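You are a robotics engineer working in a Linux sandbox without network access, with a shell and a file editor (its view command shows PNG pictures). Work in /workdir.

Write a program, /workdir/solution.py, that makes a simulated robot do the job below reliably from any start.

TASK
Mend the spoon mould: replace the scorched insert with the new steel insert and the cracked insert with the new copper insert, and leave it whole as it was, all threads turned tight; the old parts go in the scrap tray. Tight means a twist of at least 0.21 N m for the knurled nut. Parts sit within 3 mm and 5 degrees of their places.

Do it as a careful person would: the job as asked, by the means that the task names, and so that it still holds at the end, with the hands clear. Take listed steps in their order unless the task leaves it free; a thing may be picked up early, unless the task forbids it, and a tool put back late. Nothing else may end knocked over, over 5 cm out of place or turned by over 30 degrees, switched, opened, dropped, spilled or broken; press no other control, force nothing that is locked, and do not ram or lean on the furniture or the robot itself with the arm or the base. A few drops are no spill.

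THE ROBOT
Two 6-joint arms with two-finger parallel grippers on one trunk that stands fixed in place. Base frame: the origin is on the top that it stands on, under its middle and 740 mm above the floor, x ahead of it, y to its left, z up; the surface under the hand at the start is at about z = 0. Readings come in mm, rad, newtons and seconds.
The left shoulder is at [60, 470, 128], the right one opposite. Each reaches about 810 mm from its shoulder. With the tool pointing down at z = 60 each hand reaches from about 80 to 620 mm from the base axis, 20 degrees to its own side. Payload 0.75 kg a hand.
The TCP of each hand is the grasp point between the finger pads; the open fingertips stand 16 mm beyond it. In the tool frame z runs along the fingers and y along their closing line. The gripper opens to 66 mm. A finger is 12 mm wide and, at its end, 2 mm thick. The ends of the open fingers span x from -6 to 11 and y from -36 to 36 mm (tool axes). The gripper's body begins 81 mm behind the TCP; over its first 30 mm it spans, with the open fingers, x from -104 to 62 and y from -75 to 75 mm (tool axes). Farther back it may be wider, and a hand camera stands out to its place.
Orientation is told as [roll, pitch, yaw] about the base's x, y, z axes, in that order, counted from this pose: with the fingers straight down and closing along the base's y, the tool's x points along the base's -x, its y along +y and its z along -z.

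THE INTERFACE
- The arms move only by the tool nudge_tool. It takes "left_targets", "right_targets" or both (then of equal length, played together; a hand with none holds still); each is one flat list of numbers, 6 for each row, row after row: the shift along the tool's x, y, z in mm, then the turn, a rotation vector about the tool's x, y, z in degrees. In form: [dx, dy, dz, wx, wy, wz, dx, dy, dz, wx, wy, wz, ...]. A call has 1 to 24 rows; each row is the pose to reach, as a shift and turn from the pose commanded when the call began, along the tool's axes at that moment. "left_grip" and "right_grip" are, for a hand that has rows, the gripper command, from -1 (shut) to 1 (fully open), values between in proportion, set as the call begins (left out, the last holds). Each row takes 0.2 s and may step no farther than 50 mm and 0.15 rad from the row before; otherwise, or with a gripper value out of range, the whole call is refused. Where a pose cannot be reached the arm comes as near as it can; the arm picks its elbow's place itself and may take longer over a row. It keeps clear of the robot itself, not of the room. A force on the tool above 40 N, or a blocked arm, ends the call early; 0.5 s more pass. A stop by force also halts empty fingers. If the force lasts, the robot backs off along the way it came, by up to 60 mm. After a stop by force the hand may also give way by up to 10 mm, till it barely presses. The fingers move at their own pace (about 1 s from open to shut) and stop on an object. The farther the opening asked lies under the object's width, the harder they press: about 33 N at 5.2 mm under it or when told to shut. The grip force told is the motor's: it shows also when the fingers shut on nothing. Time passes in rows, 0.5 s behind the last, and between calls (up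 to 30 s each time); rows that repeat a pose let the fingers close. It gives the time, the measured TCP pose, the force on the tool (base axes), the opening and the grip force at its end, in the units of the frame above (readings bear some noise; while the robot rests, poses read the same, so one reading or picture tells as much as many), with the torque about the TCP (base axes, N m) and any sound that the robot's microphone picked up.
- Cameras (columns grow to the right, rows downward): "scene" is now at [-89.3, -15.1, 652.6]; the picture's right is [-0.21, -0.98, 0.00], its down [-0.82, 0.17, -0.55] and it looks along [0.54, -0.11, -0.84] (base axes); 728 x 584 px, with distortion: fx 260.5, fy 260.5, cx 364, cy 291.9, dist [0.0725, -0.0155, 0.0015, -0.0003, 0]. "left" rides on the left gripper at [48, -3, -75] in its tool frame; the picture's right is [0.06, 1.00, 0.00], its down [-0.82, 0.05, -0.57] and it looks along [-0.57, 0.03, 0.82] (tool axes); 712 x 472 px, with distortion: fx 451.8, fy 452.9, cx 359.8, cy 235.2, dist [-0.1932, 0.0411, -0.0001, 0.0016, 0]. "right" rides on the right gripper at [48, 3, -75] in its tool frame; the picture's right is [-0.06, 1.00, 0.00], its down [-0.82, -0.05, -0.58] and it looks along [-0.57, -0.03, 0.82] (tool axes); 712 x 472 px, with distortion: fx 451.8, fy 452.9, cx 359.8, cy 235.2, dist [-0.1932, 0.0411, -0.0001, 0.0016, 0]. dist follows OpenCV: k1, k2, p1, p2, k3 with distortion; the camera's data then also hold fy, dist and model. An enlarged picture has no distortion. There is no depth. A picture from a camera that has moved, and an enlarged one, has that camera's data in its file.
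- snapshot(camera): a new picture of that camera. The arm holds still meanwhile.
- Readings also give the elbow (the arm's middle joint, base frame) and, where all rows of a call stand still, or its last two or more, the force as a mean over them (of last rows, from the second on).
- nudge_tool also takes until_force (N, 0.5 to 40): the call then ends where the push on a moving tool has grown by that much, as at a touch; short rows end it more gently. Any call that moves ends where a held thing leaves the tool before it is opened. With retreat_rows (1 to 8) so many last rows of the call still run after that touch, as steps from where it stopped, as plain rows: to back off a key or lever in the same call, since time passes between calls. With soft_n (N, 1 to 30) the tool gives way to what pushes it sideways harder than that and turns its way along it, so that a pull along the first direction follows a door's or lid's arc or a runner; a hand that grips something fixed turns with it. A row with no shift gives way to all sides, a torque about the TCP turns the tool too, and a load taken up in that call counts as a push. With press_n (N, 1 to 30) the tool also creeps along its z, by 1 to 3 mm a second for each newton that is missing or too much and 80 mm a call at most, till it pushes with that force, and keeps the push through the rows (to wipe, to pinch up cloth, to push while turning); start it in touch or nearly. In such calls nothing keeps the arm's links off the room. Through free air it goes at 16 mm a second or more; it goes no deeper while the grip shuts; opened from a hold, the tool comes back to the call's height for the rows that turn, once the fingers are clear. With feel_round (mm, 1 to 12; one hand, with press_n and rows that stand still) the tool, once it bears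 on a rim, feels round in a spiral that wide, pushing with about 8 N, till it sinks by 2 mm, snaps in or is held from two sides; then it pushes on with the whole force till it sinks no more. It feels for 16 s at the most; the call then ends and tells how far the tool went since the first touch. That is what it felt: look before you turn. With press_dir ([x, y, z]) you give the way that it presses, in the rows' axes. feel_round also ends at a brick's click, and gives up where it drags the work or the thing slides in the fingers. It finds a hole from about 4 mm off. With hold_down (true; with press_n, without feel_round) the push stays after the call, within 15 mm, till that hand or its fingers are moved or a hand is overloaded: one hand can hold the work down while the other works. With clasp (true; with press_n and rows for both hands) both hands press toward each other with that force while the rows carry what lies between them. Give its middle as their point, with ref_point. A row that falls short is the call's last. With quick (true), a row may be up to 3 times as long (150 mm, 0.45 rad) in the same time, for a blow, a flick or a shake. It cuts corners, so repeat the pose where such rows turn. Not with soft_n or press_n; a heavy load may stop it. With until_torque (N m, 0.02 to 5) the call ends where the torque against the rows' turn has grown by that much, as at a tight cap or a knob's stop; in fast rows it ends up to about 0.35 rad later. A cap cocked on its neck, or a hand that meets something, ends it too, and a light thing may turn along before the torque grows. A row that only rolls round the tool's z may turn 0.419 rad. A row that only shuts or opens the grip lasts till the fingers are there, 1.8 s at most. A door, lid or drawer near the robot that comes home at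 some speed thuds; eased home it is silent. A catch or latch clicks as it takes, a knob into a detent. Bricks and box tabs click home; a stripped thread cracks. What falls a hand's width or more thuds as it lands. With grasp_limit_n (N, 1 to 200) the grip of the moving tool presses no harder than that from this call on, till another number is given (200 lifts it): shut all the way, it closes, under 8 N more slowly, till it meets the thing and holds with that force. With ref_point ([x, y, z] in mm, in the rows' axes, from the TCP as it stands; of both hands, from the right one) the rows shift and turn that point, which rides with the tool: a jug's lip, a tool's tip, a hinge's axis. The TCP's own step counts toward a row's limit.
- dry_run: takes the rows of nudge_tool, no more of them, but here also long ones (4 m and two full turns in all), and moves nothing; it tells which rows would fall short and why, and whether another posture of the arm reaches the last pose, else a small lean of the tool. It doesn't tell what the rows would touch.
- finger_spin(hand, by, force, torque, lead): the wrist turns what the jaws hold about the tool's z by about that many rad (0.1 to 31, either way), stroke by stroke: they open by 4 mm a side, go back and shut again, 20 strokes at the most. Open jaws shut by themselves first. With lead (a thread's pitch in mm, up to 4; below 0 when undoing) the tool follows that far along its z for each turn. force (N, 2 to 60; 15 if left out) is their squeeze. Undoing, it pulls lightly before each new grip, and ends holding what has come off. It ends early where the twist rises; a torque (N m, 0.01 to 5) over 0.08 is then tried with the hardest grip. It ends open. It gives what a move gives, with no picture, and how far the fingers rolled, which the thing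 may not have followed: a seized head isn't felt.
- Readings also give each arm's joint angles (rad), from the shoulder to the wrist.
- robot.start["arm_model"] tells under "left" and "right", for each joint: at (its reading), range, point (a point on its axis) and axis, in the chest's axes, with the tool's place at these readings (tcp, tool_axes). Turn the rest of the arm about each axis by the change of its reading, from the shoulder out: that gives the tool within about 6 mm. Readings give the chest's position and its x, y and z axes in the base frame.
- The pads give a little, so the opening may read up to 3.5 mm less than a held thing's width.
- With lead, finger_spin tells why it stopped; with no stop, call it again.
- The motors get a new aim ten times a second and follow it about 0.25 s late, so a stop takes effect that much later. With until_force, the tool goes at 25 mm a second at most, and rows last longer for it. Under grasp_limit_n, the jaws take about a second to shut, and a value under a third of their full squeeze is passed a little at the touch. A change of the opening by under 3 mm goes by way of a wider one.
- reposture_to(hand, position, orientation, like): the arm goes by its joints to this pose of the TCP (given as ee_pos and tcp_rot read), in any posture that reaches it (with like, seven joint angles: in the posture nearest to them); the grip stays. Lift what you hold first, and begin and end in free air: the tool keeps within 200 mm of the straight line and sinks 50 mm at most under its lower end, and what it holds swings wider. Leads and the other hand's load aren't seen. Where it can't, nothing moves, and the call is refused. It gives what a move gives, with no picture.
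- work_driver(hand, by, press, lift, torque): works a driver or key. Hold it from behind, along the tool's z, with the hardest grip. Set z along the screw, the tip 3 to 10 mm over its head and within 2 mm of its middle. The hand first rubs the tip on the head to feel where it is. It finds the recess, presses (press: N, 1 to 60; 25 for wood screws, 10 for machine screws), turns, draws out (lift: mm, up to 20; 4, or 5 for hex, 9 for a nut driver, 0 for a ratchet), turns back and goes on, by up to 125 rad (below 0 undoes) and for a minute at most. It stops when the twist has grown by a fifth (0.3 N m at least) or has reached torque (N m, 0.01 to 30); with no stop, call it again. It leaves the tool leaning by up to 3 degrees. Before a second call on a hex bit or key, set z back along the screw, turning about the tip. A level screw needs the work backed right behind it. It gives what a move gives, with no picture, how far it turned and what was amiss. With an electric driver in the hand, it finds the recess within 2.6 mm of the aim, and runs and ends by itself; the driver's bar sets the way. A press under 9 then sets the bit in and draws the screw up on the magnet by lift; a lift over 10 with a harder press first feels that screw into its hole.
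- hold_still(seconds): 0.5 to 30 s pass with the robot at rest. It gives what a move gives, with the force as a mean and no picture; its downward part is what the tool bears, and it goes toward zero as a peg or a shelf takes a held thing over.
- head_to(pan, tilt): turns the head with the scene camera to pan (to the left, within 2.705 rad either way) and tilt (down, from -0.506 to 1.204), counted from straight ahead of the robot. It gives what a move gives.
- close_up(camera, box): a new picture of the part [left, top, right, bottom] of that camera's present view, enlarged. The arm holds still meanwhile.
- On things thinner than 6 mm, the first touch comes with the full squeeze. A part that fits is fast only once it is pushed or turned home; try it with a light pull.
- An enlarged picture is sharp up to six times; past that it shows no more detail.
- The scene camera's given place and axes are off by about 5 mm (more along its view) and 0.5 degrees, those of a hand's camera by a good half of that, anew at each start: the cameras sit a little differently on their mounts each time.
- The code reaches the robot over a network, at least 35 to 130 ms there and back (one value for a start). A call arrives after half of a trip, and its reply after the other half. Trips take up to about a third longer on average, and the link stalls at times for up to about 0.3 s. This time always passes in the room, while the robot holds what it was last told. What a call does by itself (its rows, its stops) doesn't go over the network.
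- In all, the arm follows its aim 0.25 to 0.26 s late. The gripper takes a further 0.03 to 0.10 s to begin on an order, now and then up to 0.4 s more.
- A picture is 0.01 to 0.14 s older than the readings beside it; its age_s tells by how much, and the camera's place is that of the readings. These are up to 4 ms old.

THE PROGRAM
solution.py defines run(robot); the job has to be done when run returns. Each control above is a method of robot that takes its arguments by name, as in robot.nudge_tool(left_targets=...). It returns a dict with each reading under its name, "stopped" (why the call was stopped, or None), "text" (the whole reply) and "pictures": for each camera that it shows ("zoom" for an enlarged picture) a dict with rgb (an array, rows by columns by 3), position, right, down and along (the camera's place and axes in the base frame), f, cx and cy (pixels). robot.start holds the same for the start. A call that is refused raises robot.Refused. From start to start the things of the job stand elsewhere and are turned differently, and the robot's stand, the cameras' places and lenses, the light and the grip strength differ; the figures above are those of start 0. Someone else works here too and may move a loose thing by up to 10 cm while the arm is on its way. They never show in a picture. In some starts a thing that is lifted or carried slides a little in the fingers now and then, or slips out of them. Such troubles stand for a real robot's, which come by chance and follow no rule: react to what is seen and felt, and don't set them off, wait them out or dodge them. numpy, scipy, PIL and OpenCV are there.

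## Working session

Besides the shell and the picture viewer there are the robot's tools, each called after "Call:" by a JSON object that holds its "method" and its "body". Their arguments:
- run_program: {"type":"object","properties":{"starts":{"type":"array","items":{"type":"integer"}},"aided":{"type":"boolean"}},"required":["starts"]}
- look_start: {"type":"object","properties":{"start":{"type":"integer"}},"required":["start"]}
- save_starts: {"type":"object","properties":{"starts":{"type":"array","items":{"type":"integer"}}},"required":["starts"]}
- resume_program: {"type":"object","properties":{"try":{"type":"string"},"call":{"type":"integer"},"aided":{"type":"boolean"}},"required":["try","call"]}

Start 0 reads:
clock: 0.0
left_ee_pos: [396.6, 470.0, 299.8]
left_tcp_rot: [0.002, 0.009, 0.002]
left_wrist_force: [0.7, 0.5, 0.1]
left_ft_torque: [0.01, 0.02, -0.01]
left_width: 66.0
left_grasp_force: 0.0
left_joint angles: [0.002, -0.042, 0.0, 1.381, -0.002, 1.813, 0.003]
left_elbow: [106.9, 469.9, 430.2]
right_ee_pos: [338.0, -456.9, 304.0]
right_tcp_rot: [-0.002, 0.008, 0.002]
right_wrist_force: [-0.2, -0.1, 0.1]
right_ft_torque: [-0.01, 0.02, 0.01]
right_width: 66.0
right_grasp_force: 0.1
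right_joint angles: [0.047, -0.236, 0.0, 1.571, -0.002, 1.815, 0.045]
right_elbow: [48.0, -471.0, 434.1]
chest position: [0.1, 0.0, 128.1]
chest axes: [[1.0, 0.0004, 0.0], [-0.0004, 1.0, 0.0], [0.0, 0.0, 1.0]]
head pan, tilt: [-0.209, 0.99]
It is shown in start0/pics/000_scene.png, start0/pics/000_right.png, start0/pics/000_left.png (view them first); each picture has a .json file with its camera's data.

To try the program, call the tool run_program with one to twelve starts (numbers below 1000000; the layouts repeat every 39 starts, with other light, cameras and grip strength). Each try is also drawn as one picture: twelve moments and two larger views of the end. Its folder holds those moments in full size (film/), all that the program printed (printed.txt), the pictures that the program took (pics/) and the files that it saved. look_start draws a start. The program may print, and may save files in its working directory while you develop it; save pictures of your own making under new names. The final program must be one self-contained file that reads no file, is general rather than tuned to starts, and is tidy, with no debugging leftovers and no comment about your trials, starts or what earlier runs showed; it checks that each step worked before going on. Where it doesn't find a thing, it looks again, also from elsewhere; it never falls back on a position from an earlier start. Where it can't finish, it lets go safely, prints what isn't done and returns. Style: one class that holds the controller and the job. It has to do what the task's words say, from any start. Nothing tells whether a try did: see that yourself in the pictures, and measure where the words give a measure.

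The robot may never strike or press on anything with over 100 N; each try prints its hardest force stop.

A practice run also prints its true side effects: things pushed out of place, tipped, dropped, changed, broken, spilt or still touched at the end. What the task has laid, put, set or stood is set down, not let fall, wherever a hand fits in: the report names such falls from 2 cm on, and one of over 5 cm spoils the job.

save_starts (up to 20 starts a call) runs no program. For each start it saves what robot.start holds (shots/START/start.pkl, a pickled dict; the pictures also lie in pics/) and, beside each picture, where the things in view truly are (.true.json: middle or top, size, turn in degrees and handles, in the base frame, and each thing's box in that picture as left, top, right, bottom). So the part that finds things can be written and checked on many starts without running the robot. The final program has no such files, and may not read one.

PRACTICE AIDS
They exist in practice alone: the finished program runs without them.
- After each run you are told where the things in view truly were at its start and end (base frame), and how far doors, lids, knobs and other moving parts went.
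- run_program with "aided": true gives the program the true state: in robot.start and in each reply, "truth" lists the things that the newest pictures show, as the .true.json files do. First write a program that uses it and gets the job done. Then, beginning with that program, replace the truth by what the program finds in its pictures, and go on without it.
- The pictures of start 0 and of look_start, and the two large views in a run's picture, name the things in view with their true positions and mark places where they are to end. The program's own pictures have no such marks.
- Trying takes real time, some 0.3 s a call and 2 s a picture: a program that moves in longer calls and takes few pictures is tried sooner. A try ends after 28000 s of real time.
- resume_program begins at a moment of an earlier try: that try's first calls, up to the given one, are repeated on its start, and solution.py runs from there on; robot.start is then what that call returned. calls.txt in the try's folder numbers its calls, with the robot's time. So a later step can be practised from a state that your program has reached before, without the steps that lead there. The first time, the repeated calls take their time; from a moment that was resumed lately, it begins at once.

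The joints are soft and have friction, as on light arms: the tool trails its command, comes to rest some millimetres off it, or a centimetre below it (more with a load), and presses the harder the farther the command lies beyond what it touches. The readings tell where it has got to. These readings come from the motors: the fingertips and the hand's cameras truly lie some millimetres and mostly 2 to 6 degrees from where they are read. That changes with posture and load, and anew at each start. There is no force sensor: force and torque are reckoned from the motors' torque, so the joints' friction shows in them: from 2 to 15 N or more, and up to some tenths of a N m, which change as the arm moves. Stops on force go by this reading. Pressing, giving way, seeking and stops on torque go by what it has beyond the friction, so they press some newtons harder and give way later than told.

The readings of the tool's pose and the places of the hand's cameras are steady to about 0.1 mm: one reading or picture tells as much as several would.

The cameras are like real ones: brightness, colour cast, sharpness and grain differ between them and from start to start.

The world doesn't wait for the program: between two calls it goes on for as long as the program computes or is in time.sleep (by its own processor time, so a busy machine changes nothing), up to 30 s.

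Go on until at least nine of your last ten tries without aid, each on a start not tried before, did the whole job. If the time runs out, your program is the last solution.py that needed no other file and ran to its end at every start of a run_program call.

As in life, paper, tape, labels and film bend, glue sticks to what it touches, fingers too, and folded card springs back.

```bash
cd /workdir; ls -laR . | head -50; nproc; free -g; python3 -c "import numpy, scipy, cv2, PIL; print(numpy.__version__, scipy.__version__, cv2.__version__, PIL.__version__)"; python3 --version
```

```text
.:
total 16
drwxr-xr-x  4 agent agent 4096 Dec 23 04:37 .
drwxr-xr-x 22 root  root  4096 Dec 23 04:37 ..
drwxr-xr-x  2 agent agent 4096 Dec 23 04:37 pics
drwxr-xr-x  3 agent agent 4096 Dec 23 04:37 start0

./pics:
total 8
drwxr-xr-x 2 agent agent 4096 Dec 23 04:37 .
drwxr-xr-x 4 agent agent 4096 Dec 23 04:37 ..

./start0:
total 12
drwxr-xr-x 3 agent agent 4096 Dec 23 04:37 .
drwxr-xr-x 4 agent agent 4096 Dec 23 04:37 ..
drwxr-xr-x 2 agent agent 4096 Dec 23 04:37 pics

./start0/pics:
total 1432
drwxr-xr-x 2 agent agent   4096 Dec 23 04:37 .
drwxr-xr-x 3 agent agent   4096 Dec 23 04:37 ..
-rw-r--r-- 1 agent agent    274 Jan  1  1970 000_left.json
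-rw-r--r-- 1 agent agent 411725 Jan  1  1970 000_left.png
-rw-r--r-- 1 agent agent    277 Jan  1  1970 000_right.json
-rw-r--r-- 1 agent agent 449685 Jan  1  1970 000_right.png
-rw-r--r-- 1 agent agent    275 Jan  1  1970 000_scene.json
-rw-r--r-- 1 agent agent 581379 Jan  1  1970 000_scene.png
2
               total        used        free      shared  buff/cache   available
Mem:               3           0           3           0           0           3
Swap:              0           0           0
2.3.5 1.16.1 4.12.0 12.3.0
Python 3.13.15
```

View /workdir/start0/pics/000_scene.png

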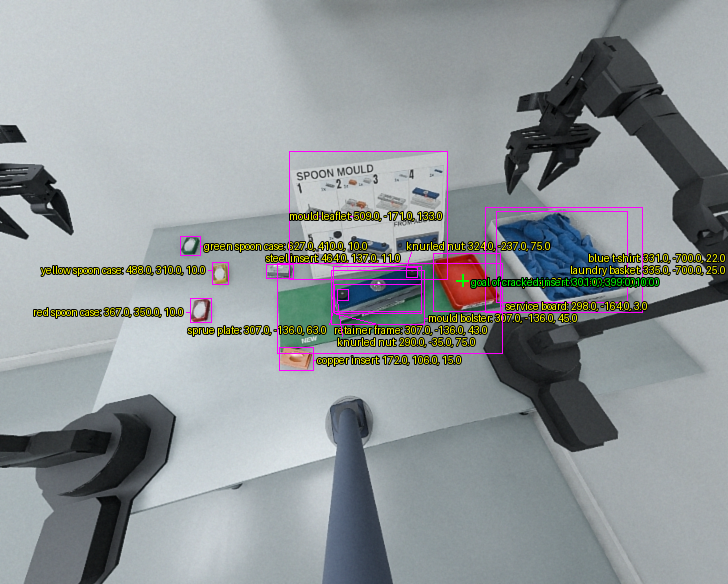

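View /workdir/start0/pics/000_right.png

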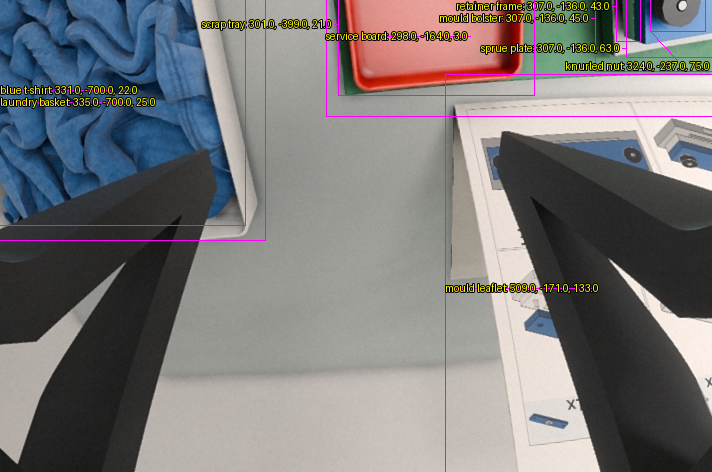

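View /workdir/start0/pics/000_left.png

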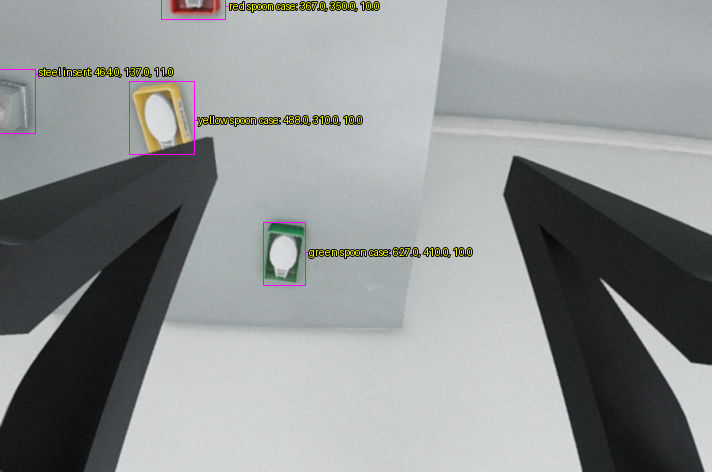

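```bash
cd /workdir; cat start0/pics/*.json; mkdir -p dev; cat > solution.py <<'EOF'
import pickle
def run(robot):
    print({k:v for k,v in robot.start.items() if k!='pictures'})
    print([m for m in dir(robot)])
    r=robot.close_up(camera="scene", box=[280,145,460,290])
    print(r['text'])
    print({k:v for k,v in r['pictures']['zoom'].items() if k!='rgb'}, r['pictures']['zoom']['rgb'].shape)
    r=robot.close_up(camera="scene", box=[285,150,375,220])
    r=robot.close_up(camera="scene", box=[365,150,455,220])
    r=robot.close_up(camera="scene", box=[285,210,375,280])
    r=robot.close_up(camera="scene", box=[365,210,455,280])
    r=robot.close_up(camera="scene", box=[320,250,440,340])
    r=robot.close_up(camera="scene", box=[250,240,520,380])
EOF
```

```text
{"position": [350.2, 467.0, 375.5], "right": [-0.0627, 0.9981, 0.0025], "down": [0.8223, 0.0503, 0.5669], "along": [0.5656, 0.0375, -0.8238], "f": 451.8, "cx": 359.8, "cy": 235.2, "fy": 452.9, "dist": [-0.1932, 0.0411, -0.0001, 0.0016, 0], "model": "radial", "age_s": 0.023}{"position": [290.8, -453.0, 380.3], "right": [0.0574, 0.9983, -0.0026], "down": [0.8216, -0.0458, 0.5682], "along": [0.5672, -0.0348, -0.8229], "f": 451.8, "cx": 359.8, "cy": 235.2, "fy": 452.9, "dist": [-0.1932, 0.0411, -0.0001, 0.0016, 0], "model": "radial", "age_s": 0.046}{"position": [-89.3, -15.1, 652.6], "right": [-0.2074, -0.9783, 0.0], "down": [-0.8176, 0.1733, -0.5492], "along": [0.5372, -0.1139, -0.8357], "f": 260.5, "cx": 364.0, "cy": 291.9, "fy": 260.5, "dist": [0.0725, -0.0155, 0.0015, -0.0003, 0], "model": "radial", "age_s": 0.019}
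```

Call:
{"method": "run_program", "body": {"starts": [0], "aided": true}}

```text
start 0: the program ran to its end; ended at 1 s after 7 calls; force stops 0; side effects: none; picture: runs/001_start0/film.png
truly, at the start (base frame, mm): mould bolster middle [307.0, -136.0, 45.0], turned -80.0 degrees; steel insert middle [464.0, 137.0, 11.0], turned 76.0 degrees; copper insert middle [172.0, 106.0, 15.0], turned -114.0 degrees; retainer frame middle [307.0, -136.0, 43.0], turned -80.0 degrees; sprue plate middle [307.0, -136.0, 63.0], turned -80.0 degrees; knurled nut middle [290.0, -35.0, 75.0], turned -80.0 degrees; knurled nut middle [324.0, -237.0, 75.0], turned -80.0 degrees; mould scrap top [301.0, -399.0, 10.0], turned -89.0 degrees; scrap tray middle [301.0, -399.0, 21.0], turned -89.0 degrees; red spoon case middle [367.0, 350.0, 10.0], turned 178.0 degrees; yellow spoon case middle [488.0, 310.0, 10.0], turned -174.0 degrees; green spoon case middle [627.0, 410.0, 10.0], turned 172.0 degrees; blue t-shirt middle [331.0, -700.0, 22.0], its own corners (two of the hem, then the upper outer ends) [[491.0, -810.0, 40.0], [221.0, -801.0, 34.0], [174.0, -678.0, 20.0], [469.0, -654.0, 36.0]], the middle of its top edge [297.0, -576.0, 44.0], 23% lying open; laundry basket middle [335.0, -700.0, 25.0], turned -90.0 degrees; mould leaflet middle [509.0, -171.0, 133.0], turned -90.0 degrees; service board middle [298.0, -164.0, 3.0], turned -89.0 degrees
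truly, at the end (base frame, mm): mould bolster middle [307.0, -136.0, 45.0], turned -80.0 degrees; steel insert middle [464.0, 137.0, 11.0], turned 76.0 degrees; copper insert middle [172.0, 106.0, 15.0], turned -114.0 degrees; retainer frame middle [307.0, -136.0, 43.0], turned -80.0 degrees; sprue plate middle [307.0, -136.0, 63.0], turned -80.0 degrees; knurled nut middle [290.0, -35.0, 75.0], turned -80.0 degrees; knurled nut middle [324.0, -237.0, 75.0], turned -80.0 degrees; mould scrap top [301.0, -399.0, 10.0], turned -89.0 degrees; scrap tray middle [301.0, -399.0, 21.0], turned -89.0 degrees; red spoon case middle [367.0, 350.0, 10.0], turned 178.0 degrees; yellow spoon case middle [488.0, 310.0, 10.0], turned -174.0 degrees; green spoon case middle [627.0, 410.0, 10.0], turned 172.0 degrees; blue t-shirt middle [331.0, -700.0, 22.0], its own corners (two of the hem, then the upper outer ends) [[491.0, -810.0, 40.0], [221.0, -801.0, 34.0], [174.0, -678.0, 20.0], [469.0, -654.0, 36.0]], the middle of its top edge [297.0, -576.0, 44.0], 23% lying open; laundry basket middle [335.0, -700.0, 25.0], turned -90.0 degrees; mould leaflet middle [509.0, -171.0, 133.0], turned -90.0 degrees; service board middle [298.0, -164.0, 3.0], turned -89.0 degrees
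 'centre': [509.0, -171.0, 133.0], 'size': [420.0, 193.0, 265.0], 'yaw': -90.0, 'tilt': 0, 'foot_top_z': [0.0, 265.0]}, {'name': 'service board', 'centre': [298.0, -164.0, 3.0], 'size': [620.0, 190.0, 6.0], 'yaw': -89.0, 'tilt': 0, 'foot_top_z': [0.0, 6.0]}], 'arm_model': {'left': {'at': [0.00227, -0.04206, 0.0, 1.38003, -0.00209, 1.8134, 0.00262], 'range': [[-3.05433, 3.05433], [-1.81514, 1.22173], [0.0, 0.0], [0.03491, 3.10669], [-3.05433, 3.05433], [-1.8326, 2.19911], [-3.05433, 3.05433]], 'point': [[60.0, 470.0, -48.0], [60.0, 470.0, 0.0], [60.0, 470.0, 0.0], [106.9, 469.9, 302.3], [301.5, 469.5, 348.4], [398.8, 469.2, 371.5], [397.8, 469.4, 266.7]], 'axis': [[0.0, 0.0, -1.0], [0.0023, 1.0, 0.0], [0.0, 0.0, 0.0], [0.0023, 1.0, 0.0], [-0.973, 0.0022, -0.2306], [0.0018, 1.0, 0.002], [0.0099, -0.002, 0.9999]], 'slides': [False, False, False, False, False, False, False], 'tcp': [396.9, 469.6, 171.7], 'tool_axes': [[-1.0, -0.0017, 0.0091], [-0.0017, 1.0, 0.002], [-0.0091, 0.002, -1.0]]}, 'right': {'at': [0.04782, -0.23492, 0.0, 1.5701, -0.00157, 1.81532, 0.04538], 'range': [[-3.05433, 3.05433], [-1.81514, 1.22173], [0.0, 0.0], [0.03491, 3.10669], [-3.05433, 3.05433], [-1.8326, 2.19911], [-3.05433, 3.05433]], 'point': [[60.0, -470.0, -48.0], [60.0, -470.0, 0.0], [60.0, -470.0, 0.0], [48.1, -470.6, 305.7], [242.3, -461.3, 352.4], [339.4, -456.6, 375.7], [338.5, -456.8, 271.0]], 'axis': [[0.0, 0.0, 1.0], [-0.0478, 0.9989, 0.0], [0.0, 0.0, 0.0], [-0.0478, 0.9989, 0.0], [0.9712, 0.0465, 0.2335], [-0.0474, 0.9989, -0.0015], [-0.0088, -0.002, -1.0]], 'slides': [False, False, False, False, False, False, False], 'tcp': [337.8, -457.0, 176.0], 'tool_axes': [[-1.0, -0.0012, 0.008], [-0.0012, 1.0, -0.0019], [-0.008, -0.002, -1.0]]}}}
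['Refused', '__class__', '__delattr__', '__dict__', '__dir__', '__doc__', '__eq__', '__firstlineno__', '__format__', '__ge__', '__getattr__', '__getattribute__', '__getstate__', '__gt__', '__hash__', '__init__', '__init_subclass__', '__le__', '__lt__', '__module__', '__ne__', '__new__', '__reduce__', '__reduce_ex__', '__repr__', '__setattr__', '__sizeof__', '__static_attributes__', '__str__', '__subclasshook__', '__weakref__', '_answer', '_n', 'start']
4.08 times; it has an f, cx and cy of its own
{'position': array([-89.3, -15. , 652.6]), 'right': array([-0.2077, -0.9782,  0.    ]), 'down': array([-0.8175,  0.1736, -0.5492]), 'along': array([ 0.5372, -0.1141, -0.8357]), 'f': 1062.0, 'cx': 339.9, 'cy': 588.4, 'age_s': 0.033} (581, 728, 3)
```

Call:
{"method": "save_starts", "body": {"starts": [0,1,2,3,4,5,6,7,8,9,10,11,12,13,14,15,16,17,18,19]}}

```text
shots/0: start.pkl, pics/000_scene.true.json, pics/000_right.true.json, pics/000_left.true.json
shots/1: start.pkl, pics/000_scene.true.json, pics/000_right.true.json, pics/000_left.true.json
shots/2: start.pkl, pics/000_scene.true.json, pics/000_right.true.json, pics/000_left.true.json
shots/3: start.pkl, pics/000_scene.true.json, pics/000_right.true.json, pics/000_left.true.json
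shots/4: start.pkl, pics/000_scene.true.json, pics/000_right.true.json, pics/000_left.true.json
shots/5: start.pkl, pics/000_scene.true.json, pics/000_right.true.json, pics/000_left.true.json
shots/6: start.pkl, pics/000_scene.true.json, pics/000_right.true.json, pics/000_left.true.json
shots/7: start.pkl, pics/000_scene.true.json, pics/000_right.true.json, pics/000_left.true.json
shots/8: start.pkl, pics/000_scene.true.json, pics/000_right.true.json, pics/000_left.true.json
shots/9: start.pkl, pics/000_scene.true.json, pics/000_right.true.json, pics/000_left.true.json
shots/10: start.pkl, pics/000_scene.true.json, pics/000_right.true.json, pics/000_left.true.json
shots/11: start.pkl, pics/000_scene.true.json, pics/000_right.true.json, pics/000_left.true.json
shots/12: start.pkl, pics/000_scene.true.json, pics/000_right.true.json, pics/000_left.true.json
shots/13: start.pkl, pics/000_scene.true.json, pics/000_right.true.json, pics/000_left.true.json
shots/14: start.pkl, pics/000_scene.true.json, pics/000_right.true.json, pics/000_left.true.json
shots/15: start.pkl, pics/000_scene.true.json, pics/000_right.true.json, pics/000_left.true.json
shots/16: start.pkl, pics/000_scene.true.json, pics/000_right.true.json, pics/000_left.true.json
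shots/17: start.pkl, pics/000_scene.true.json, pics/000_right.true.json, pics/000_left.true.json
shots/18: start.pkl, pics/000_scene.true.json, pics/000_right.true.json, pics/000_left.true.json
shots/19: start.pkl, pics/000_scene.true.json, pics/000_right.true.json, pics/000_left.true.json
```

```bash
cd /workdir; ls -R runs/001_start0 | head -60; cat runs/001_start0/printed.txt | head -c 5000; echo; cat runs/001_start0/calls.txt; cat shots/0/pics/000_scene.true.json
```

```text
runs/001_start0:
calls.txt
film
film.png
pics
printed.txt
solution.py

runs/001_start0/film:
00_0s.png
01_0s.png
02_0s.png
03_0s.png
04_0s.png
05_0s.png
06_1s.png
07_1s.png
08_1s.png
09_1s.png
10_1s.png
11_1s.png

runs/001_start0/pics:
000_left.json
000_left.png
000_right.json
000_right.png
000_scene.json
000_scene.png
001_zoom.json
001_zoom.png
002_zoom.json
002_zoom.png
003_zoom.json
003_zoom.png
004_zoom.json
004_zoom.png
005_zoom.json
005_zoom.png
006_zoom.json
006_zoom.png
007_zoom.json
007_zoom.png
{'stopped': None, 'text': 'clock: 0.0\nleft_ee_pos: [396.6, 470.0, 299.8]\nleft_tcp_rot: [0.002, 0.009, 0.002]\nleft_wrist_force: [0.7, 0.5, 0.1]\nleft_ft_torque: [0.01, 0.02, -0.01]\nleft_width: 66.0\nleft_grasp_force: 0.0\nleft_joint angles: [0.002, -0.042, 0.0, 1.381, -0.002, 1.813, 0.003]\nleft_elbow: [106.9, 469.9, 430.2]\nright_ee_pos: [338.0, -456.9, 304.0]\nright_tcp_rot: [-0.002, 0.008, 0.002]\nright_wrist_force: [-0.2, -0.1, 0.1]\nright_ft_torque: [-0.01, 0.02, 0.01]\nright_width: 66.0\nright_grasp_force: 0.1\nright_joint angles: [0.047, -0.236, 0.0, 1.571, -0.002, 1.815, 0.045]\nright_elbow: [48.0, -471.0, 434.1]\nchest position: [0.1, 0.0, 128.1]\nchest axes: [[1.0, 0.0004, 0.0], [-0.0004, 1.0, 0.0], [0.0, 0.0, 1.0]]\nhead pan, tilt: [-0.209, 0.99]', 'clock': 0.0, 'left_ee_pos': [396.6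, 470.0, 299.8], 'left_tcp_rot': [0.002, 0.009, 0.002], 'left_wrist_force': [0.7, 0.5, 0.1], 'left_ft_torque': [0.01, 0.02, -0.01], 'left_width': 66.0, 'left_grasp_force': 0.0, 'left_joint angles': [0.002, -0.042, 0.0, 1.381, -0.002, 1.813, 0.003], 'left_elbow': [106.9, 469.9, 430.2], 'right_ee_pos': [338.0, -456.9, 304.0], 'right_tcp_rot': [-0.002, 0.008, 0.002], 'right_wrist_force': [-0.2, -0.1, 0.1], 'right_ft_torque': [-0.01, 0.02, 0.01], 'right_width': 66.0, 'right_grasp_force': 0.1, 'right_joint angles': [0.047, -0.236, 0.0, 1.571, -0.002, 1.815, 0.045], 'right_elbow': [48.0, -471.0, 434.1], 'chest position': [0.1, 0.0, 128.1], 'chest axes': [[1.0, 0.0004, 0.0], [-0.0004, 1.0, 0.0], [0.0, 0.0, 1.0]], 'head pan, tilt': [-0.209, 0.99], 'truth': [{'name': 'mould bolster', 'centre': [307.0, -136.0, 45.0], 'size': [250.0, 90.0, 79.0], 'yaw': -80.0, 'tilt': 0, 'foot_top_z': [6.0, 85.0]}, {'name': 'steel insert', 'centre': [464.0, 137.0, 11.0], 'size': [72.0, 42.0, 23.0], 'yaw': 76.0, 'tilt': 0, 'foot_top_z': [0.0, 23.0]}, {'name': 'copper insert', 'centre': [172.0, 106.0, 15.0], 'size': [72.0, 42.0, 23.0], 'yaw': -114.0, 'tilt': 6, 'foot_top_z': [0.0, 30.0]}, {'name': 'retainer frame', 'centre': [307.0, -136.0, 43.0], 'size': [240.0, 56.0, 16.0], 'yaw': -80.0, 'tilt': 0, 'foot_top_z': [35.0, 51.0]}, {'name': 'sprue plate', 'centre': [307.0, -136.0, 63.0], 'size': [240.0, 56.0, 25.0], 'yaw': -80.0, 'tilt': 0, 'foot_top_z': [51.0, 76.0]}, {'name': 'knurled nut', 'centre': [290.0, -35.0, 75.0], 'size': [30.0, 30.0, 17.0], 'yaw': -80.0, 'tilt': 0, 'foot_top_z': [67.0, 84.0]}, {'name': 'knurled nut', 'centre': [324.0, -237.0, 75.0], 'size': [30.0, 30.0, 17.0], 'yaw': -80.0, 'tilt': 0, 'foot_top_z': [67.0, 84.0]}, {'name': 'mould scrap', 'top': [301.0, -399.0, 10.0], 'size': [124.0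, 164.0], 'yaw': -89.0}, {'name': 'scrap tray', 'centre': [301.0, -399.0, 21.0], 'size': [130.0, 170.0, 30.0], 'yaw': -89.0, 'tilt': 0, 'foot_top_z': [6.0, 36.0]}, {'name': 'red spoon case', 'centre': [367.0, 350.0, 10.0], 'size': [62.0, 36.0, 19.0], 'yaw': 178.0, 'tilt': 0, 'foot_top_z': [0.0, 19.0]}, {'name': 'yellow spoon case', 'centre': [488.0, 310.0, 10.0], 'size': [62.0, 36.0, 19.0], 'yaw': -174.0, 'tilt': 0, 'foot_top_z': [0.0, 19.0]}, {'name': 'green spoon case', 'centre': [627.0, 410.0, 10.0], 'size': [62.0, 36.0, 19.0], 'yaw': 172.0, 'tilt': 0, 'foot_top_z': [0.0, 19.0]}, {'name': 'blue t-shirt', 'centre': [331.0, -700.0, 22.0], 'corners': [[201.0, -571.0, 11.0], [198.0, -828.0, 14.0], [495.0, -828.0, 6.0], [466.0, -575.0, 5.0]], 'top_z': 73.0, 'own_corners': [[491.0, -810.0, 40.0], [221.0, -801.0, 34.0], [174.0, -678.0, 20.0], [469.0, -654.0, 36.0]], 'lies_open': 0.23, 'neck': [297.0, -576.0, 44.0]}, {'name': 'laundry basket', 'centre': [335.0, -700.0, 25.0], 'size': [265.0, 330.0, 50.0], 'yaw': -90.0, 'tilt': 0, 'foot_top_z': [0.0, 50.0]}, {'name': 'mould leaflet', 'centre': [509.0, -171.0, 133.0], 'size': [420.0, 193.0, 265.0], 'yaw': -90.0, 'tilt': 0, 'foot_top_z': [0.0, 265.0]}, {'name': 'service board', 'centre': [298.0, -164.0, 3.0], 'size': [620.0, 190.0, 6.0], 'yaw': -89.0, 'tilt': 0, 'foot_top_z': [0.0, 6.0]}], 'arm_model': {'left': {'at': [0.00227, -0.04206, 0.0, 1.38003, -0.00209, 1.8134, 0.00262], 'range': [[-3.05433, 3.05433], [-1.81514, 1.22173], [0.0, 0.0], [0.03491, 3.10669], [-3.05433, 3.05433], [-1.8326, 2.19911], [-3.05433, 3.05433]], 'point': [[60.0, 470.0, -48.0], [60.0, 470.0, 0.0], [60.0, 470.0, 0.0], [106.9, 469.9, 302.3], [301.5, 469.5, 348.4], [398.8, 469.2, 371.5], [397.8, 469.4, 266.7]], 'axis': [[0.0, 0.0, -1.0], [0.0023, 1.0, 0.0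], [0.0, 0.0, 0.0], [0.0023, 1.0, 0.0], [-0.973, 0.0022, -0.2306], [0.0018, 1.0, 0.002], [0.0099, -0.002, 0.9999]], 'slides': [False, False, False, False, False, False, False], 'tcp': [396.9, 469.6, 171.7], 'tool_axes': [[-1.0, -0.0017, 0.0091], [-0.0017, 1.0, 0.002], [-0.0091, 0.002, -1.0]]}, 'right': {'at': [0.04782, -0.23492, 0.0, 1.5701, -0.00157, 1.81532, 0.04538], 'range': [[-3.05433, 3.05433], [-1.81514, 1.22173], [0.0, 0.0], [0.03491, 3.10669], [-3.05433, 3.05433], [-1.8326, 2.19911], [-3.05433, 3.05433]], 'point': [[60.0, -470.0, -48.0], [60.0, -470.0, 0.0], [60.0, -470
1 0.1 s close_up
2 0.1 s close_up
3 0.2 s close_up
4 0.3 s close_up
5 0.4 s close_up
6 0.5 s close_up
7 0.5 s close_up
{"time_s": 0.0, "things": [{"name": "mould bolster", "centre": [307.0, -136.0, 45.0], "size": [250.0, 90.0, 79.0], "yaw": -80.0, "tilt": 0, "foot_top_z": [6.0, 85.0], "box": [331, 270, 424, 324]}, {"name": "steel insert", "centre": [464.0, 137.0, 11.0], "size": [72.0, 42.0, 23.0], "yaw": 76.0, "tilt": 0, "foot_top_z": [0.0, 23.0], "box": [266, 264, 293, 278]}, {"name": "copper insert", "centre": [172.0, 106.0, 15.0], "size": [72.0, 42.0, 23.0], "yaw": -114.0, "tilt": 6, "foot_top_z": [0.0, 30.0], "box": [279, 347, 313, 370]}, {"name": "retainer frame", "centre": [307.0, -136.0, 43.0], "size": [240.0, 56.0, 16.0], "yaw": -80.0, "tilt": 0, "foot_top_z": [35.0, 51.0], "box": [334, 284, 421, 313]}, {"name": "sprue plate", "centre": [307.0, -136.0, 63.0], "size": [240.0, 56.0, 25.0], "yaw": -80.0, "tilt": 0, "foot_top_z": [51.0, 76.0], "box": [333, 266, 421, 311]}, {"name": "knurled nut", "centre": [290.0, -35.0, 75.0], "size": [30.0, 30.0, 17.0], "yaw": -80.0, "tilt": 0, "foot_top_z": [67.0, 84.0], "box": [337, 289, 348, 300]}, {"name": "knurled nut", "centre": [324.0, -237.0, 75.0],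 "size": [30.0, 30.0, 17.0], "yaw": -80.0, "tilt": 0, "foot_top_z": [67.0, 84.0], "box": [406, 267, 417, 277]}, {"name": "mould scrap", "top": [301.0, -399.0, 10.0], "size": [124.0, 164.0], "yaw": -89.0}, {"name": "scrap tray", "centre": [301.0, -399.0, 21.0], "size": [130.0, 170.0, 30.0], "yaw": -89.0, "tilt": 0, "foot_top_z": [6.0, 36.0], "box": [433, 253, 500, 311]}, {"name": "red spoon case", "centre": [367.0, 350.0, 10.0], "size": [62.0, 36.0, 19.0], "yaw": 178.0, "tilt": 0, "foot_top_z": [0.0, 19.0], "box": [190, 298, 211, 322]}, {"name": "yellow spoon case", "centre": [488.0, 310.0, 10.0], "size": [62.0, 36.0, 19.0], "yaw": -174.0, "tilt": 0, "foot_top_z": [0.0, 19.0], "box": [212, 262, 228, 284]}, {"name": "green spoon case", "centre": [627.0, 410.0, 10.0], "size": [62.0, 36.0, 19.0], "yaw": 172.0, "tilt": 0, "foot_top_z": [0.0, 19.0], "box": [180, 236, 200, 255]}, {"name": "blue t-shirt", "centre": [331.0, -700.0, 22.0], "corners": [[201.0, -571.0, 11.0], [198.0, -828.0, 14.0], [495.0, -828.0, 6.0], [466.0, -575.0, 5.0]], "top_z": 73.0, "own_corners": [[491.0, -810.0, 40.0], [221.0, -801.0, 34.0], [174.0, -678.0, 20.0], [469.0, -654.0, 36.0]], "lies_open": 0.23, "neck": [297.0, -576.0, 44.0], "box": [496, 211, 627, 302]}, {"name": "laundry basket", "centre": [335.0, -700.0, 25.0], "size": [265.0, 330.0, 50.0], "yaw": -90.0, "tilt": 0, "foot_top_z": [0.0, 50.0], "box": [485, 207, 642, 312]}, {"name": "mould leaflet", "centre": [509.0, -171.0, 133.0], "size": [420.0, 193.0, 265.0], "yaw": -90.0, "tilt": 0, "foot_top_z": [0.0, 265.0], "box": [289, 151, 447, 279]}, {"name": "service board", "centre": [298.0, -164.0, 3.0], "size": [620.0, 190.0, 6.0], "yaw": -89.0, "tilt": 0, "foot_top_z": [0.0, 6.0], "box": [277, 263, 502, 353]}]}
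```

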